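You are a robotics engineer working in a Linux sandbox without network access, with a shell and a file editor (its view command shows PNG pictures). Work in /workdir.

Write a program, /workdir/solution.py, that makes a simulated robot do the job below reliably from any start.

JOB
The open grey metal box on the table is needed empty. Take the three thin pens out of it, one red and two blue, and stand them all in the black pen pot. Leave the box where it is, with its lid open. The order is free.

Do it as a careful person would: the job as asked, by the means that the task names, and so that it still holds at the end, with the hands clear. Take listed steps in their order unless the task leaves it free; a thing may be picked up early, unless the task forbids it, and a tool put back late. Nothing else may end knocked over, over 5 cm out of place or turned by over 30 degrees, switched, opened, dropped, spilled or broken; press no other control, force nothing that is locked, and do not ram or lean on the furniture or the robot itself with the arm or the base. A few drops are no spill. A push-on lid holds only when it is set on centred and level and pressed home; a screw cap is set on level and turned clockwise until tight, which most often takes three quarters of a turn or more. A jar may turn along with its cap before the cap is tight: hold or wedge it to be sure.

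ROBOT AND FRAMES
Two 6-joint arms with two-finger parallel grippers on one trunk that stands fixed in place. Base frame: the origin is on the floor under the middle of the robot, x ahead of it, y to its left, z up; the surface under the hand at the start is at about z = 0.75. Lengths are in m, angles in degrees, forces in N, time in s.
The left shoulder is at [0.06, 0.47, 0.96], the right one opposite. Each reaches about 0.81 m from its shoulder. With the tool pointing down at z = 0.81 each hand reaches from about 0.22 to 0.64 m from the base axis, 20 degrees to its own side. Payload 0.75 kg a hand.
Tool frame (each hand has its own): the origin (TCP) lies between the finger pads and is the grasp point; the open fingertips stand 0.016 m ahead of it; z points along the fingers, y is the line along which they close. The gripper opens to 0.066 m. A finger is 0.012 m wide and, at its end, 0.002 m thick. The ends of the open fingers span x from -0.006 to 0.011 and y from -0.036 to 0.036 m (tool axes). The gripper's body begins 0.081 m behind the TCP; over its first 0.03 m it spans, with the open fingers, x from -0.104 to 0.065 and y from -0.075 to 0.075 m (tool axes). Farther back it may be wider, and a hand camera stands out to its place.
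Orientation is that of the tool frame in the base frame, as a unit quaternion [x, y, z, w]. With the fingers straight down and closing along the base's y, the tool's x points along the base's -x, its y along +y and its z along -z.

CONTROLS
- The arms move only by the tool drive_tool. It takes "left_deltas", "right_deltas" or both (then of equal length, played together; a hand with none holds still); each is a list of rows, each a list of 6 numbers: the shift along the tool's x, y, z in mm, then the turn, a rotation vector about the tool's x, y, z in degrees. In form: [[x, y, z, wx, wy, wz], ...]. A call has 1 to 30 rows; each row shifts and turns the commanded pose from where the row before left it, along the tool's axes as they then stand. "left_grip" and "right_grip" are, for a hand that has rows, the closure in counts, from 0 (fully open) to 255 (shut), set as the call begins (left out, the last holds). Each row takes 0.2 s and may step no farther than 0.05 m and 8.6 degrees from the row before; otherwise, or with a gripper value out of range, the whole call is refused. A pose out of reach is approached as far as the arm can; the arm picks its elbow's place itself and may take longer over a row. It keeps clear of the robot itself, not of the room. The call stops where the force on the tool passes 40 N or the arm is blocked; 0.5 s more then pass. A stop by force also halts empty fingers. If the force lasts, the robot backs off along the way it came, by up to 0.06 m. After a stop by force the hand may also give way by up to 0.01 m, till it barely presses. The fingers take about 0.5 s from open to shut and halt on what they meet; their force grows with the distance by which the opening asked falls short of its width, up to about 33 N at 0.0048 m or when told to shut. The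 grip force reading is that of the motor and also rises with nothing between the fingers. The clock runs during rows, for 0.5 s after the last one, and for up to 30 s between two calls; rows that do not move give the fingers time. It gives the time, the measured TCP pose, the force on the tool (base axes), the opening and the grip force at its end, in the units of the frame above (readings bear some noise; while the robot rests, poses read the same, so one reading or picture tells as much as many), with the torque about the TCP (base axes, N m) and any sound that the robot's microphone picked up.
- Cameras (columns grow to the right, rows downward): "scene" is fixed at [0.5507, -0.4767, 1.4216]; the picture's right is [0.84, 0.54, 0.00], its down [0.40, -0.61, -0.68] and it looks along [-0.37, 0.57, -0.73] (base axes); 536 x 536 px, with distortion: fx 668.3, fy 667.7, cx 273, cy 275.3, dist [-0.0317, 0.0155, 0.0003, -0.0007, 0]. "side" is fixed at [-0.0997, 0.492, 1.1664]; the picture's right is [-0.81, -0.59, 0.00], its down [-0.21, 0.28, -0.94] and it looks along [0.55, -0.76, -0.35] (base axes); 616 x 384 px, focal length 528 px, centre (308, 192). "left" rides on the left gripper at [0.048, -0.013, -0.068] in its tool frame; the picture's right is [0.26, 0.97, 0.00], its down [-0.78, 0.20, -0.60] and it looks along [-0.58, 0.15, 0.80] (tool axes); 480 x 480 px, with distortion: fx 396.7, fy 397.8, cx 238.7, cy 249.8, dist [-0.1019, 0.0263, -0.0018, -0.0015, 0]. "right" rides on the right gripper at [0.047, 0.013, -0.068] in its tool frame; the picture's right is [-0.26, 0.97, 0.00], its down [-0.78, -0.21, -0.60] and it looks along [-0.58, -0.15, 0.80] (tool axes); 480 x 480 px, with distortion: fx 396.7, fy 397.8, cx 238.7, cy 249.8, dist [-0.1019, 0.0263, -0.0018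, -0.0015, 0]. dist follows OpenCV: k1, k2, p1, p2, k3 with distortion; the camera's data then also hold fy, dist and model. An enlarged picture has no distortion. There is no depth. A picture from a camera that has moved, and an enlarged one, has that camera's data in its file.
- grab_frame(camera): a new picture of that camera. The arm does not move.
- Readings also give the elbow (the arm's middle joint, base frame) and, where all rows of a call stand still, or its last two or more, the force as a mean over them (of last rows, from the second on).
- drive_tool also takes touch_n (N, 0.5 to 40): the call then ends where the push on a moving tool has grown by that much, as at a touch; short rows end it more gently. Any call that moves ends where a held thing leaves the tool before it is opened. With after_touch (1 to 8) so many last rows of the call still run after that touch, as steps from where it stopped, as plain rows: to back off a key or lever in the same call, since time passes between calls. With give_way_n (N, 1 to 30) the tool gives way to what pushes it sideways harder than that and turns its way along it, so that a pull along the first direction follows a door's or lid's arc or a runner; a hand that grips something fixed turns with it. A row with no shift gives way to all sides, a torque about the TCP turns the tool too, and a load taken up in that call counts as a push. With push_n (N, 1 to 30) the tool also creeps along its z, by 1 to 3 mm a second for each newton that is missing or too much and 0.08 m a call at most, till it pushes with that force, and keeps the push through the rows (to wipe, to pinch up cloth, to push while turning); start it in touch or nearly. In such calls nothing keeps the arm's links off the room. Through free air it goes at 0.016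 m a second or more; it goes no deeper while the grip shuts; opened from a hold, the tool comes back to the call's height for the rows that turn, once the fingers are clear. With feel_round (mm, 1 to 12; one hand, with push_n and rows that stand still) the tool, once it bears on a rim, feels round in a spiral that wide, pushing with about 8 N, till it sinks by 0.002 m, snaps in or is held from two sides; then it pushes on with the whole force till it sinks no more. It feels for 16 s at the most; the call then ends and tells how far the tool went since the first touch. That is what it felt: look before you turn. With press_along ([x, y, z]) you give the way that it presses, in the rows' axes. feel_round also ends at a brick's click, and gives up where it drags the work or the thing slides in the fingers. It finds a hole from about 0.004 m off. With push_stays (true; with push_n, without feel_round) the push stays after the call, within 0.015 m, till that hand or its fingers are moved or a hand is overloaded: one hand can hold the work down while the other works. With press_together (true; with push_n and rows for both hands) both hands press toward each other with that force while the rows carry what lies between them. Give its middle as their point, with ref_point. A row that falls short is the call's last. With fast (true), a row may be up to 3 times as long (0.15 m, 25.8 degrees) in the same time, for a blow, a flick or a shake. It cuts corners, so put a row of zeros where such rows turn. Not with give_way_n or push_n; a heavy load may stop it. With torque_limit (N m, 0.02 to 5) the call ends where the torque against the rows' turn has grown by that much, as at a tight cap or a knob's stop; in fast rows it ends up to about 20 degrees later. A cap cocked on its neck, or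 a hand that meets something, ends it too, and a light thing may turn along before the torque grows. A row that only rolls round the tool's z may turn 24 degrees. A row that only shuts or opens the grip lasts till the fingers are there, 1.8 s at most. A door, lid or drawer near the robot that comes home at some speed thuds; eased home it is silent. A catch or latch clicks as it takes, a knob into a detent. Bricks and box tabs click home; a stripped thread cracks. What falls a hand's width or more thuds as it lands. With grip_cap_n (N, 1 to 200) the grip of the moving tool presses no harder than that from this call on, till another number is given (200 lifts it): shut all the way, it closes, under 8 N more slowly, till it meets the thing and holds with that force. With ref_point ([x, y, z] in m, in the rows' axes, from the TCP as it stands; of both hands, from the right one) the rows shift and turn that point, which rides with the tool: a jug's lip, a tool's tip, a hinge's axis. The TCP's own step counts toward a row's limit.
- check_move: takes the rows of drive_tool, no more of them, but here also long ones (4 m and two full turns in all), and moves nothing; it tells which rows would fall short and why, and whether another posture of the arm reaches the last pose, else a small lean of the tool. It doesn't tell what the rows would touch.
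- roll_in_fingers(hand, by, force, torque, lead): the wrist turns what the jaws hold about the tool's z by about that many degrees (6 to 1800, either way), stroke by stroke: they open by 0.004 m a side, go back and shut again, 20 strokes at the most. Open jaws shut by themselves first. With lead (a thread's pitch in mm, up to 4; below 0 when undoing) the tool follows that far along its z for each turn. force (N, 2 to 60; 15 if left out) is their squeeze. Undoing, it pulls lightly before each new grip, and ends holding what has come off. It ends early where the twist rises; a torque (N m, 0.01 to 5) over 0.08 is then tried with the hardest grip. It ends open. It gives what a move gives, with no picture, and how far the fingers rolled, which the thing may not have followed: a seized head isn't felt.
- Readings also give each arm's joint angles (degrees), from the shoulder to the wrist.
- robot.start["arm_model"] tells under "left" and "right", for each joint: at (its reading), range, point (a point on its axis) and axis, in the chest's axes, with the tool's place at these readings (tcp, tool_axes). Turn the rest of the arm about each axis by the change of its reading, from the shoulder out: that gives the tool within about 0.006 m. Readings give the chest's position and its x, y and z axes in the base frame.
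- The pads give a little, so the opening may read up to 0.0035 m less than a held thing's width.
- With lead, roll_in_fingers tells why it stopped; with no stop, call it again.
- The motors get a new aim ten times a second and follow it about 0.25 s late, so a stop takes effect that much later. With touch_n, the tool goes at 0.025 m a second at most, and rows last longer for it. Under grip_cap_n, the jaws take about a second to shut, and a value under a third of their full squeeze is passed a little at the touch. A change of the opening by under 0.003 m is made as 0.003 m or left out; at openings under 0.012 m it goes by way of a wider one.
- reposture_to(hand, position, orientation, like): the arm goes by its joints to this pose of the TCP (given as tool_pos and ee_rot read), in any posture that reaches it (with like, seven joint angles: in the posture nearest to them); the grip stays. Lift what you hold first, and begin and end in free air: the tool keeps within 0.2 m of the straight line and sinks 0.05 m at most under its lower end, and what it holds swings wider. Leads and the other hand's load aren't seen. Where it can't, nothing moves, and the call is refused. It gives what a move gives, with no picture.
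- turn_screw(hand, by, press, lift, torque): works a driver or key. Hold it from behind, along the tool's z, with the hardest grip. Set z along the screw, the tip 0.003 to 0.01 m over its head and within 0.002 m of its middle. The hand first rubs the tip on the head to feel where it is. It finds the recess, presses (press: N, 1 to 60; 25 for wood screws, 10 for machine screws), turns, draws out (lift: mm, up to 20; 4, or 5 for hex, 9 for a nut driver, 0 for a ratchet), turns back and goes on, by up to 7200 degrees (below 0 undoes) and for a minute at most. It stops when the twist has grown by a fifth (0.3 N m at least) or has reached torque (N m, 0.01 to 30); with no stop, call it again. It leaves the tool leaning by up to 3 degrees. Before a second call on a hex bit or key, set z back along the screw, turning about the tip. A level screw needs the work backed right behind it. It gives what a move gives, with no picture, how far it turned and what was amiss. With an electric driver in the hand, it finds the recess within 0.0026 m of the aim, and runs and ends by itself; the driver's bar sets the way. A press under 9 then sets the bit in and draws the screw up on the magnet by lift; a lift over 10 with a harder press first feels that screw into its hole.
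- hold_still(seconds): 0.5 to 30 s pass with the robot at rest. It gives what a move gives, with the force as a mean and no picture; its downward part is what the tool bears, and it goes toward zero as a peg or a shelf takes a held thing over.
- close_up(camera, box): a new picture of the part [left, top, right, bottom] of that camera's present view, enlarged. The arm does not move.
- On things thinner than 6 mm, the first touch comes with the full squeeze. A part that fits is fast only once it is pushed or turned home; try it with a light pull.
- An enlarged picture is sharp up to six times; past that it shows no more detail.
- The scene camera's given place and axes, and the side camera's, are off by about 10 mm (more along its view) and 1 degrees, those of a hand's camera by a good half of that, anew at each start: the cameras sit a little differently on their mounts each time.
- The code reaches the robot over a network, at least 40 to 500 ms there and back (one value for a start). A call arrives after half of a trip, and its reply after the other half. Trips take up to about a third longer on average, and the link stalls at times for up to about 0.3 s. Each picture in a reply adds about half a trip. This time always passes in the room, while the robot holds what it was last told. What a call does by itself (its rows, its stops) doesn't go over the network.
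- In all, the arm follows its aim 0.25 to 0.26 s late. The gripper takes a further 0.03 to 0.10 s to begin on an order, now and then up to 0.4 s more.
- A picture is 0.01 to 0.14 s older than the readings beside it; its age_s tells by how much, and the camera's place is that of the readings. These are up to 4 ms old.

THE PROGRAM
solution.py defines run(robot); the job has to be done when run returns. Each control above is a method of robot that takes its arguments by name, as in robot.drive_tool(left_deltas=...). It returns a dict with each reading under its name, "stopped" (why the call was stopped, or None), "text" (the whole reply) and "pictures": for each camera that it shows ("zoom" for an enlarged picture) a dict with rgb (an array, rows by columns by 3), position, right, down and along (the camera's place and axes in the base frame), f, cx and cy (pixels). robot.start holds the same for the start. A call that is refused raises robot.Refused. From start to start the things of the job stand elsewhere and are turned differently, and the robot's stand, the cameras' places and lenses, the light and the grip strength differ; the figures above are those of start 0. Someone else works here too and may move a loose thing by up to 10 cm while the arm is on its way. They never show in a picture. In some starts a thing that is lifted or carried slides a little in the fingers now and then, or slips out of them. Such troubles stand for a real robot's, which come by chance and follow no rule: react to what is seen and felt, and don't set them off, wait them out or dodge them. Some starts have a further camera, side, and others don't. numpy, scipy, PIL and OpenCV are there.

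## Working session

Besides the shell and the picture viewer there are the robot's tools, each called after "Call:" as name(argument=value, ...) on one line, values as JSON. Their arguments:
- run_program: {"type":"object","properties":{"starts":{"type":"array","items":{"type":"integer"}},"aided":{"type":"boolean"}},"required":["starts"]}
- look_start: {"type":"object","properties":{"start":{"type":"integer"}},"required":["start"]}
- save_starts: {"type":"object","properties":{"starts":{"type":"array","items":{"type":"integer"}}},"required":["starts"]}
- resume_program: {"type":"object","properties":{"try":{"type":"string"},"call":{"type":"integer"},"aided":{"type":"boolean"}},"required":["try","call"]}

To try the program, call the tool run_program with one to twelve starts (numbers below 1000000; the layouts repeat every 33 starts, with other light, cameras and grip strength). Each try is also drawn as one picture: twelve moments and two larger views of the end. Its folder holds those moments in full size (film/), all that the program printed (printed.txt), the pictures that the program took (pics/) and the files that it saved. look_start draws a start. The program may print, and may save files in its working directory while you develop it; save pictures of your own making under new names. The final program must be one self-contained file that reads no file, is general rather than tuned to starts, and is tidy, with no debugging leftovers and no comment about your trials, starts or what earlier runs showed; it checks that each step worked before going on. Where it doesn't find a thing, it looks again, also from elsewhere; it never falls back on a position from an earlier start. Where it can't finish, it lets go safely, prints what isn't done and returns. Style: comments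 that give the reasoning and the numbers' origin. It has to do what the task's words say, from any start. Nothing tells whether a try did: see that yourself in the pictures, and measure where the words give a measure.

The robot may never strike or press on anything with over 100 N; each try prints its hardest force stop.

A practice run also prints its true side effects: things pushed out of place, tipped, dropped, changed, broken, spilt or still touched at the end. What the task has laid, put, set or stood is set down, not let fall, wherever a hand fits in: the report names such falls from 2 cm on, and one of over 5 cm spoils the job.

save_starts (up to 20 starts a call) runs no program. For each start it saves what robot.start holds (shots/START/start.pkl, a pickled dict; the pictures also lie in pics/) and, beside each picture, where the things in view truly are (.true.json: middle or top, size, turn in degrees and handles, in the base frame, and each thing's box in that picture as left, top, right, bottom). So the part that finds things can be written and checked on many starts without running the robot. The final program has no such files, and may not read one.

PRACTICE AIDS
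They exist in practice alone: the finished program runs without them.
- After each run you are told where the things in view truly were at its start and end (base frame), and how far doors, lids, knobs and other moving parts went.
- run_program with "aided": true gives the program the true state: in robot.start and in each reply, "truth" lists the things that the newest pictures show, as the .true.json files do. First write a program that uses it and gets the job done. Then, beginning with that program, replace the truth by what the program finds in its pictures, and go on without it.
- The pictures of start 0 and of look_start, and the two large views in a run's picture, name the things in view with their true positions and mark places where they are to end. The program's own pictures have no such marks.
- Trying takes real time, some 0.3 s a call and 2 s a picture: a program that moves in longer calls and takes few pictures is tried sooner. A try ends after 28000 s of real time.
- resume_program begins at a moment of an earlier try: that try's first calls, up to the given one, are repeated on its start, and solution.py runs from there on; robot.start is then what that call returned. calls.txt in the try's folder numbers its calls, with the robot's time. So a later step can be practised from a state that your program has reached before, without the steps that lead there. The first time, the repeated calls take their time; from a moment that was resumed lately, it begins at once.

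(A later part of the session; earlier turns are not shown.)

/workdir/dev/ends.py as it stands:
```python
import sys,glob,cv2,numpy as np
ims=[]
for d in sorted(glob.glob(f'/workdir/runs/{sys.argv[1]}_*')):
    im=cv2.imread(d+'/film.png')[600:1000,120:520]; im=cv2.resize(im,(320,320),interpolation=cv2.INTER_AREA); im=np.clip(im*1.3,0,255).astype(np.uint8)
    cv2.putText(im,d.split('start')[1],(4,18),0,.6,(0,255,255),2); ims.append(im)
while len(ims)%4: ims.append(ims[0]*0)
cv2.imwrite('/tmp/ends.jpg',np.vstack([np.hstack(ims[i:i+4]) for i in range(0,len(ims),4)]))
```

View /tmp/ends.jpg

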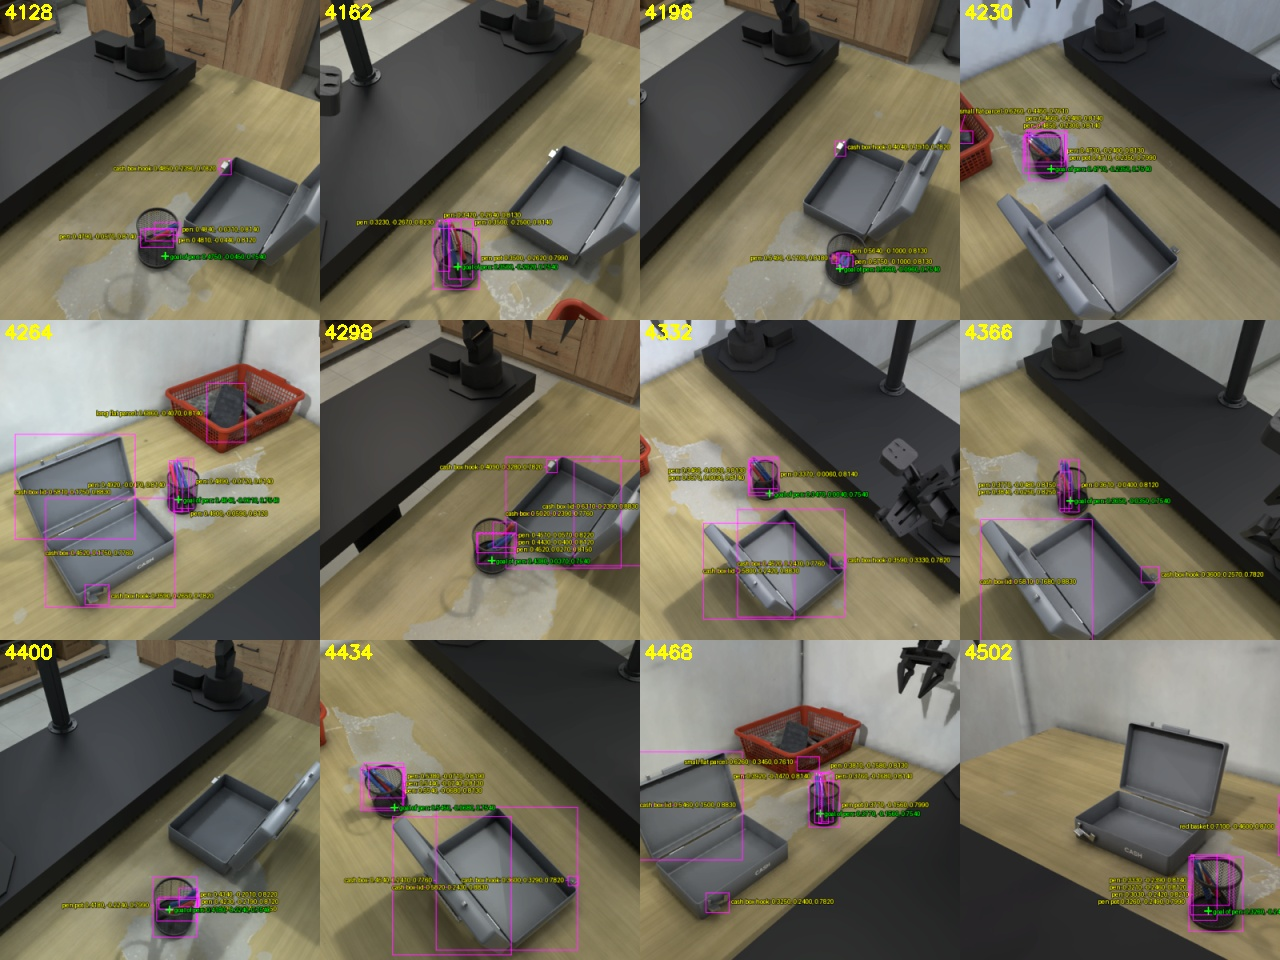

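Call:
run_program(starts=[4536,4570,4604,4638,4672,4706,4740,4774,4808])

```text
start 4536: the program ran to its end; ended at 285 s after 141 calls; force stops 0; side effects: none; picture: runs/036_start4536/film.png
truly, at the start (base frame, m): pen middle [0.385, 0.1, 0.759], turned 0.0 degrees; pen pot top [0.265, -0.068, 0.754], turned 163.0 degrees; pen middle [0.385, 0.15, 0.759], turned 0.0 degrees; pen middle [0.385, 0.2, 0.759], turned 0.0 degrees; cash box hook middle [0.294, 0.239, 0.782], turned to 70.0 degrees (shut 0.0, open 70.0); cash box lid middle [0.515, 0.15, 0.883], turned to 105.0 degrees (shut 0.0, open 105.0); pen pot middle [0.265, -0.068, 0.799], turned 163.0 degrees; cash box middle [0.387, 0.15, 0.776], turned -90.0 degrees
truly, at the end (base frame, m): pen middle [0.268, -0.073, 0.813], turned 87.0 degrees; pen pot top [0.265, -0.068, 0.754], turned 163.0 degrees; pen middle [0.255, -0.074, 0.813], turned 91.0 degrees; pen middle [0.283, -0.076, 0.816], turned 77.0 degrees; cash box lid middle [0.515, 0.15, 0.883], turned to 105.0 degrees (shut 0.0, open 105.0); cash box hook middle [0.294, 0.24, 0.782], turned to 70.0 degrees (shut 0.0, open 70.0); cash box middle [0.387, 0.151, 0.776], turned -90.0 degrees
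truly, parts that move: cash box hook turns from 0 (shut) to 70 (open) degrees: 70 at the start, 70 to 70 on the way, 70 at the end; cash box lid turns from 0 (shut) to 105 (open) degrees: 105 at the start, 105 to 105 on the way, 105 at the end

start 4570: the program ran to its end; ended at 394 s after 174 calls; force stops 0; side effects: none; picture: runs/036_start4570/film.png
truly, at the start (base frame, m): pen middle [0.45, -0.122, 0.759], turned 0.0 degrees; pen pot top [0.436, -0.344, 0.754], turned 115.0 degrees; pen middle [0.45, -0.072, 0.759], turned 0.0 degrees; pen middle [0.45, -0.022, 0.759], turned 0.0 degrees; cash box hook middle [0.359, 0.017, 0.782], turned to 70.0 degrees (shut 0.0, open 70.0); pen pot middle [0.436, -0.344, 0.799], turned 115.0 degrees; cash box middle [0.452, -0.072, 0.776], turned -90.0 degrees; cash box lid middle [0.58, -0.072, 0.883], turned to 105.0 degrees (shut 0.0, open 105.0); small flat parcel middle [0.626, -0.395, 0.761], turned -108.0 degrees; long flat parcel middle [0.686, -0.407, 0.814], turned -54.0 degrees; red basket middle [0.71, -0.46, 0.81], turned -90.0 degrees; square parcel middle [0.648, -0.581, 0.77], turned -95.0 degrees; thin stick parcel middle [0.693, -0.522, 0.766], turned -18.0 degrees; big parcel middle [0.77, -0.407, 0.786], turned -90.0 degrees; tiny parcel middle [0.734, -0.586, 0.761], turned -1.0 degrees
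truly, at the end (base frame, m): pen middle [0.445, -0.328, 0.815], turned 168.0 degrees; pen pot top [0.436, -0.344, 0.754], turned 115.0 degrees; pen middle [0.444, -0.347, 0.813], turned 112.0 degrees; pen middle [0.429, -0.354, 0.814], turned 122.0 degrees; pen pot middle [0.436, -0.344, 0.799], turned 115.0 degrees; long flat parcel middle [0.686, -0.407, 0.814], turned -54.0 degrees; small flat parcel middle [0.626, -0.395, 0.761], turned -108.0 degrees; red basket middle [0.71, -0.46, 0.81], turned -90.0 degrees; square parcel middle [0.648, -0.581, 0.77], turned -95.0 degrees; thin stick parcel middle [0.693, -0.522, 0.766], turned -18.0 degrees
truly, parts that move: cash box hook turns from 0 (shut) to 70 (open) degrees: 70 at the start, 70 to 70 on the way, 70 at the end; cash box lid turns from 0 (shut) to 105 (open) degrees: 105 at the start, 105 to 105 on the way, 105 at the end

start 4604: the program ran to its end; ended at 287 s after 123 calls; force stops 0; side effects: none; picture: runs/036_start4604/film.png
truly, at the start (base frame, m): pen middle [0.427, 0.1, 0.759], turned 0.0 degrees; pen pot top [0.413, -0.136, 0.754], turned 118.0 degrees; pen middle [0.427, 0.15, 0.759], turned 0.0 degrees; pen middle [0.427, 0.2, 0.759], turned 0.0 degrees; cash box lid middle [0.557, 0.15, 0.883], turned to 105.0 degrees (shut 0.0, open 105.0); cash box hook middle [0.336, 0.239, 0.782], turned to 70.0 degrees (shut 0.0, open 70.0); cash box middle [0.429, 0.15, 0.776], turned -90.0 degrees; pen pot middle [0.413, -0.136, 0.799], turned 118.0 degrees
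truly, at the end (base frame, m): pen middle [0.423, -0.135, 0.813], turned 129.0 degrees; pen pot top [0.413, -0.136, 0.754], turned 118.0 degrees; pen middle [0.414, -0.141, 0.813], turned 123.0 degrees; pen middle [0.406, -0.146, 0.814], turned 121.0 degrees; cash box hook middle [0.336, 0.24, 0.782], turned to 70.0 degrees (shut 0.0, open 70.0)
truly, parts that move: cash box lid turns from 0 (shut) to 105 (open) degrees: 105 at the start, 105 to 105 on the way, 105 at the end; cash box hook turns from 0 (shut) to 70 (open) degrees: 70 at the start, 70 to 70 on the way, 70 at the end

start 4638: the program ran to its end; ended at 280 s after 124 calls; force stops 0; side effects: none; picture: runs/036_start4638/film.png
truly, at the start (base frame, m): pen middle [0.45, 0.181, 0.759], turned 0.0 degrees; pen pot top [0.38, -0.128, 0.754], turned 135.0 degrees; pen middle [0.45, 0.231, 0.759], turned 0.0 degrees; pen middle [0.45, 0.281, 0.759], turned 0.0 degrees; pen pot middle [0.38, -0.128, 0.799], turned 135.0 degrees; cash box hook middle [0.359, 0.32, 0.782], turned to 70.0 degrees (shut 0.0, open 70.0); cash box lid middle [0.58, 0.231, 0.883], turned to 105.0 degrees (shut 0.0, open 105.0); cash box middle [0.452, 0.231, 0.776], turned -90.0 degrees
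truly, at the end (base frame, m): pen middle [0.398, -0.133, 0.816], turned 90.0 degrees; pen pot top [0.38, -0.128, 0.754], turned 135.0 degrees; pen middle [0.383, -0.133, 0.813], turned 97.0 degrees; pen middle [0.373, -0.135, 0.813], turned 99.0 degrees; cash box lid middle [0.58, 0.231, 0.883], turned to 105.0 degrees (shut 0.0, open 105.0); cash box hook middle [0.359, 0.321, 0.782], turned to 70.0 degrees (shut 0.0, open 70.0); long flat parcel middle [0.686, -0.407, 0.814], turned -54.0 degrees; small flat parcel middle [0.626, -0.395, 0.761], turned -108.0 degrees; cash box middle [0.451, 0.232, 0.776], turned -90.0 degrees; red basket middle [0.71, -0.46, 0.81], turned -90.0 degrees; pen pot middle [0.38, -0.128, 0.799], turned 135.0 degrees; square parcel middle [0.648, -0.581, 0.77], turned -95.0 degrees
truly, parts that move: cash box hook turns from 0 (shut) to 70 (open) degrees: 70 at the start, 70 to 70 on the way, 70 at the end; cash box lid turns from 0 (shut) to 105 (open) degrees: 105 at the start, 105 to 105 on the way, 105 at the end

start 4672: the program ran to its end; ended at 318 s after 136 calls; force stops 0; side effects: none; picture: runs/036_start4672/film.png
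truly, at the start (base frame, m): pen middle [0.432, 0.0, 0.759], turned 0.0 degrees; pen pot top [0.31, -0.202, 0.754], turned -111.0 degrees; pen middle [0.432, 0.05, 0.759], turned 0.0 degrees; pen middle [0.432, 0.1, 0.759], turned 0.0 degrees; pen pot middle [0.31, -0.202, 0.799], turned -111.0 degrees; cash box hook middle [0.341, 0.139, 0.782], turned to 70.0 degrees (shut 0.0, open 70.0); cash box lid middle [0.562, 0.05, 0.883], turned to 105.0 degrees (shut 0.0, open 105.0); cash box middle [0.434, 0.05, 0.776], turned -90.0 degrees
truly, at the end (base frame, m): pen middle [0.301, -0.205, 0.813], turned -42.0 degrees; pen pot top [0.31, -0.202, 0.754], turned -111.0 degrees; pen middle [0.312, -0.201, 0.816], turned 100.0 degrees; pen middle [0.317, -0.207, 0.813], turned 84.0 degrees; pen pot middle [0.31, -0.202, 0.799], turned -111.0 degrees; small flat parcel middle [0.676, -0.445, 0.761], turned -108.0 degrees; long flat parcel middle [0.736, -0.457, 0.814], turned -54.0 degrees
truly, parts that move: cash box hook turns from 0 (shut) to 70 (open) degrees: 70 at the start, 70 to 70 on the way, 70 at the end; cash box lid turns from 0 (shut) to 105 (open) degrees: 105 at the start, 105 to 105 on the way, 105 at the end

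start 4706: the program ran to its end; ended at 243 s after 129 calls; force stops 0; side effects: none; picture: runs/036_start4706/film.png
truly, at the start (base frame, m): pen middle [0.5, -0.077, 0.759], turned 0.0 degrees; pen pot top [0.562, -0.218, 0.754], turned -119.0 degrees; pen middle [0.5, -0.027, 0.759], turned 0.0 degrees; pen middle [0.5, 0.023, 0.759], turned 0.0 degrees; cash box hook middle [0.409, 0.062, 0.782], turned to 70.0 degrees (shut 0.0, open 70.0); pen pot middle [0.562, -0.218, 0.799], turned -119.0 degrees; cash box middle [0.502, -0.027, 0.776], turned -90.0 degrees; cash box lid middle [0.63, -0.027, 0.883], turned to 105.0 degrees (shut 0.0, open 105.0)
truly, at the end (base frame, m): pen middle [0.566, -0.211, 0.812], turned -166.0 degrees; pen pot top [0.562, -0.218, 0.754], turned -119.0 degrees; pen middle [0.573, -0.227, 0.814], turned -152.0 degrees; pen middle [0.544, -0.238, 0.825], turned 134.0 degrees; pen pot middle [0.562, -0.218, 0.799], turned -119.0 degrees; long flat parcel middle [0.736, -0.457, 0.814], turned -54.0 degrees
truly, parts that move: cash box hook turns from 0 (shut) to 70 (open) degrees: 70 at the start, 70 to 70 on the way, 70 at the end; cash box lid turns from 0 (shut) to 105 (open) degrees: 105 at the start, 105 to 105 on the way, 105 at the end

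start 4740: the program ran to its end; ended at 372 s after 146 calls; force stops 0; side effects: none; picture: runs/036_start4740/film.png
truly, at the start (base frame, m): pen middle [0.369, 0.0, 0.759], turned 0.0 degrees; pen pot top [0.384, -0.318, 0.754], turned -67.0 degrees; pen middle [0.369, 0.05, 0.759], turned 0.0 degrees; pen middle [0.369, 0.1, 0.759], turned 0.0 degrees; cash box lid middle [0.499, 0.05, 0.883], turned to 105.0 degrees (shut 0.0, open 105.0); cash box hook middle [0.278, 0.139, 0.782], turned to 70.0 degrees (shut 0.0, open 70.0); cash box middle [0.371, 0.05, 0.776], turned -90.0 degrees; pen pot middle [0.384, -0.318, 0.799], turned -67.0 degrees; small flat parcel middle [0.626, -0.445, 0.761], turned -108.0 degrees
truly, at the end (base frame, m): pen middle [0.388, -0.316, 0.813], turned 176.0 degrees; pen pot top [0.384, -0.318, 0.754], turned -67.0 degrees; pen middle [0.389, -0.326, 0.813], turned 176.0 degrees; pen middle [0.384, -0.31, 0.819], turned 124.0 degrees; pen pot middle [0.384, -0.318, 0.799], turned -67.0 degrees; long flat parcel middle [0.686, -0.457, 0.814], turned -54.0 degrees; small flat parcel middle [0.626, -0.445, 0.761], turned -108.0 degrees
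truly, parts that move: cash box lid turns from 0 (shut) to 105 (open) degrees: 105 at the start, 105 to 105 on the way, 105 at the end; cash box hook turns from 0 (shut) to 70 (open) degrees: 70 at the start, 70 to 70 on the way, 70 at the end

start 4774: the program ran to its end; ended at 278 s after 145 calls; force stops 0; side effects: none; picture: runs/036_start4774/film.png
truly, at the start (base frame, m): pen middle [0.45, -0.086, 0.759], turned 0.0 degrees; pen pot top [0.375, -0.358, 0.754], turned 145.0 degrees; pen middle [0.45, -0.036, 0.759], turned 0.0 degrees; pen middle [0.45, 0.014, 0.759], turned 0.0 degrees; pen pot middle [0.375, -0.358, 0.799], turned 145.0 degrees; cash box hook middle [0.359, 0.053, 0.782], turned to 70.0 degrees (shut 0.0, open 70.0); cash box lid middle [0.58, -0.036, 0.883], turned to 105.0 degrees (shut 0.0, open 105.0); cash box middle [0.452, -0.036, 0.776], turned -90.0 degrees; small flat parcel middle [0.626, -0.345, 0.761], turned -108.0 degrees; long flat parcel middle [0.686, -0.357, 0.814], turned -54.0 degrees; red basket middle [0.71, -0.41, 0.81], turned -90.0 degrees; square parcel middle [0.648, -0.531, 0.77], turned -95.0 degrees; thin stick parcel middle [0.693, -0.472, 0.766], turned -18.0 degrees; big parcel middle [0.77, -0.357, 0.786], turned -90.0 degrees; tiny parcel middle [0.734, -0.536, 0.761], turned -1.0 degrees
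truly, at the end (base frame, m): pen middle [0.373, -0.367, 0.812], turned 128.0 degrees; pen pot top [0.375, -0.358, 0.754], turned 145.0 degrees; pen middle [0.391, -0.357, 0.814], turned 111.0 degrees; pen middle [0.381, -0.356, 0.816], turned 113.0 degrees; pen pot middle [0.375, -0.358, 0.799], turned 145.0 degrees; long flat parcel middle [0.686, -0.357, 0.814], turned -54.0 degrees; small flat parcel middle [0.626, -0.345, 0.761], turned -108.0 degrees; square parcel middle [0.648, -0.531, 0.77], turned -95.0 degrees; red basket middle [0.71, -0.41, 0.81], turned -90.0 degrees; thin stick parcel middle [0.693, -0.472, 0.766], turned -18.0 degrees
truly, parts that move: cash box hook turns from 0 (shut) to 70 (open) degrees: 70 at the start, 70 to 70 on the way, 70 at the end; cash box lid turns from 0 (shut) to 105 (open) degrees: 105 at the start, 105 to 105 on the way, 105 at the end

start 4808: the program ran to its end; ended at 271 s after 121 calls; force stops 0; side effects: none; picture: runs/036_start4808/film.png
truly, at the start (base frame, m): pen middle [0.45, 0.241, 0.759], turned 0.0 degrees; pen pot top [0.401, 0.022, 0.754], turned -13.0 degrees; pen middle [0.45, 0.291, 0.759], turned 0.0 degrees; pen middle [0.45, 0.341, 0.759], turned 0.0 degrees; pen pot middle [0.401, 0.022, 0.799], turned -13.0 degrees; cash box hook middle [0.359, 0.38, 0.782], turned to 70.0 degrees (shut 0.0, open 70.0); cash box lid middle [0.58, 0.291, 0.883], turned to 105.0 degrees (shut 0.0, open 105.0); cash box middle [0.452, 0.291, 0.776], turned -90.0 degrees
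truly, at the end (base frame, m): pen middle [0.405, 0.025, 0.812], turned -165.0 degrees; pen pot top [0.401, 0.022, 0.754], turned -13.0 degrees; pen middle [0.41, 0.012, 0.814], turned -157.0 degrees; pen middle [0.404, 0.04, 0.815], turned -172.0 degrees; cash box lid middle [0.581, 0.291, 0.883], turned to 105.0 degrees (shut 0.0, open 105.0); cash box hook middle [0.359, 0.381, 0.782], turned to 70.0 degrees (shut 0.0, open 70.0); cash box middle [0.452, 0.291, 0.776], turned -90.0 degrees
truly, parts that move: cash box hook turns from 0 (shut) to 70 (open) degrees: 70 at the start, 70 to 70 on the way, 70 at the end; cash box lid turns from 0 (shut) to 105 (open) degrees: 105 at the start, 105 to 105 on the way, 105 at the end
```

```bash
cd /workdir && md5sum solution.py dev/final_v3.py && wc -l solution.py && ls runs | tail -40 && echo ---- && cat runs/036_*/printed.txt | head -40; python dev/ends.py 036 && ls -la /tmp/ends.jpg
```

```text
ec767eae5b52588248734e2e649503a0  solution.py
ec767eae5b52588248734e2e649503a0  dev/final_v3.py
1737 solution.py
033_start26
033_start27
033_start29
033_start30
033_start32
034_start3720
034_start3754
034_start3788
034_start3822
034_start3856
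034_start3890
034_start3924
034_start3958
034_start3992
034_start4026
034_start4060
034_start4094
035_start4128
035_start4162
035_start4196
035_start4230
035_start4264
035_start4298
035_start4332
035_start4366
035_start4400
035_start4434
035_start4468
035_start4502
036_start4536
036_start4570
036_start4604
036_start4638
036_start4672
036_start4706
036_start4740
036_start4774
036_start4808
rp_028_start11
rp_029_start44
----
-rw-r--r-- 1 agent agent 254315 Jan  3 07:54 /tmp/ends.jpg
```

View /tmp/ends.jpg

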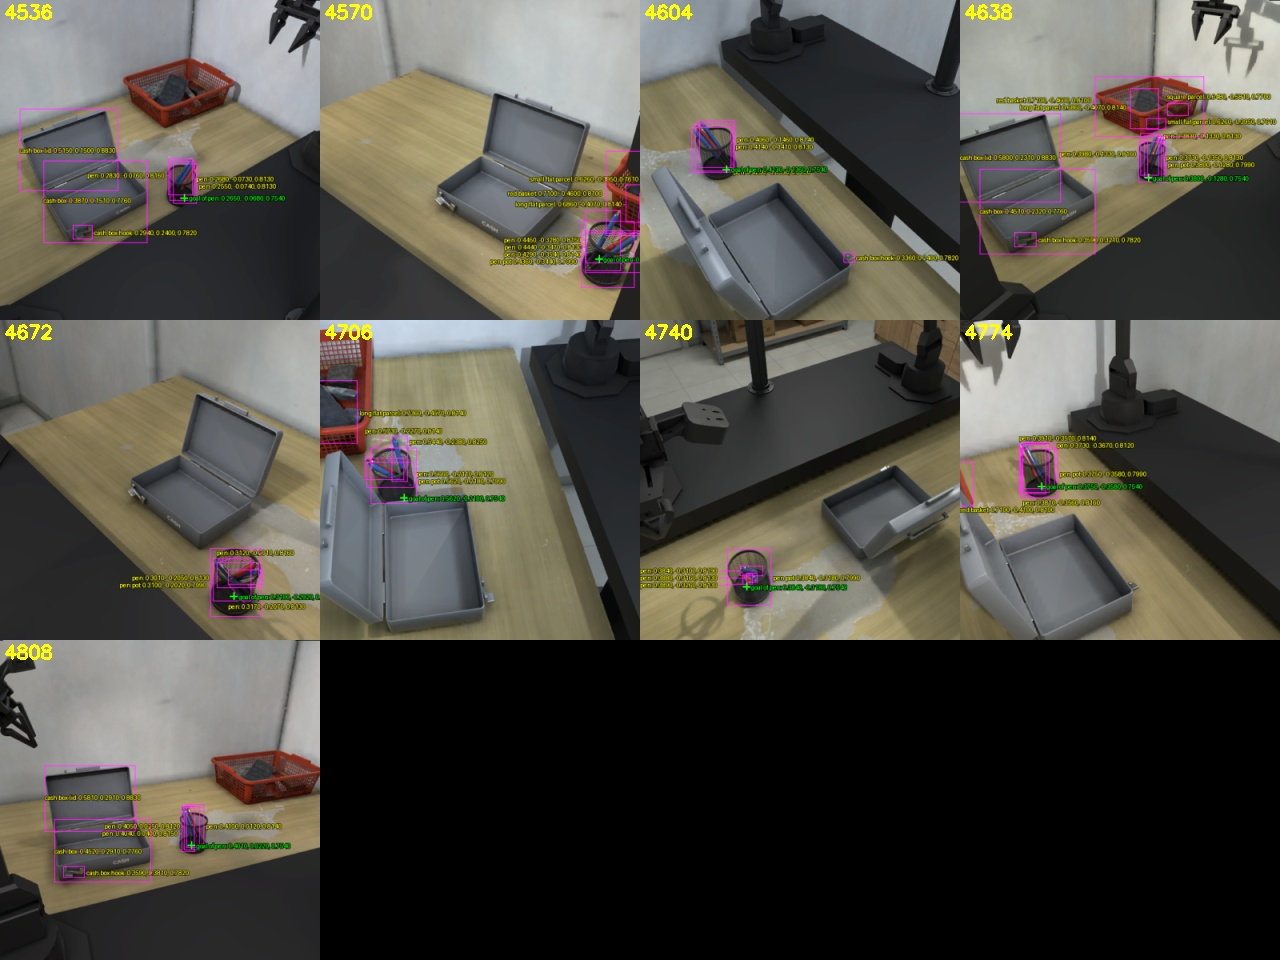

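```bash
cd /workdir && python -m py_compile solution.py && echo compiled && grep -n -i -E "open\(|imread|imwrite|pickle|truth|debug|TODO|start [0-9]+|trial|earlier run" solution.py | head -20; sed -n 1,60p solution.py
```

```text
compiled
"""Move the three pens from the open box into the pen pot.

Box, pot and pens are found by laying their outlines on the pictures. The same fits correct the
errors of the cameras and of the arms' readings. Each pen is pinched at its back end, turned tip
down, lowered to the pot's floor and let go. After any trouble the hands get clear and the table
is looked at anew.

Lengths are in metres and angles in radians. A pose is six numbers: x, y, z, roll, pitch, yaw.
A frame is a homogeneous transform. Sizes of things and fingers are as measured in calibrated
pictures of them; where things stand is always found anew.
"""
import copy
import itertools
from collections import Counter, namedtuple

import cv2
import numpy as np
from scipy.ndimage import map_coordinates
from scipy.spatial.transform import Rotation

DEG = np.pi / 180
X, Y, Z = np.eye(3)
TABLE = 0.75

# The box: its origin is on the table under its middle, its x points at the hinge.
BOX_HALF = np.array([0.085, 0.125])
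BOX_RIM, BOX_FLOOR, BOX_WALL = 0.053, 0.004, 0.003
HINGE = np.array([0.085, 0.0, BOX_RIM])
LID_UP = np.array([np.sin(15 * DEG), 0.0, np.cos(15 * DEG)])  # it stands open by 105 deg
LID_BACK = np.cross(Y, LID_UP)
LID_LENGTH, LID_DEPTH, LID_HANDLE = 0.171, 0.025, 0.012

# The pot: its origin is on the table under its middle.
POT_RADIUS, POT_WALL, POT_RIM, POT_FLOOR = 0.040, 0.003, 0.098, 0.004

# A pen: its origin is its middle, its x points at the tip. Marks are places along x.
PEN_RADIUS, PEN_HALF = 0.005, 0.071
BARREL_START, RING, BARREL_END, GRIP_END = -0.061, -0.012, 0.0199, 0.052
PEN_CORNERS = np.array(list(itertools.product((-1, 1), repeat=3))) * [PEN_HALF, PEN_RADIUS, PEN_RADIUS]
PENS = Counter(red=1, blue=2)


def unit(v):
    return v / np.linalg.norm(v, axis=-1, keepdims=True)


def apart(one, other):
    """The distance between two places or poses."""
    return np.linalg.norm(one[:3] - other[:3])


def turn(axis, angle):
    """Rotation matrices about an axis, for one angle or an array of them."""
    angle = np.asarray(angle, float)[..., None, None]
    cross = np.cross(np.eye(3), axis)
    return np.eye(3) + np.sin(angle) * cross + (1 - np.cos(angle)) * (cross @ cross)


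def axes_of(pose):
    return turn(Z, pose[..., 5]) @ turn(Y, pose[..., 4]) @ turn(X, pose[..., 3])
```

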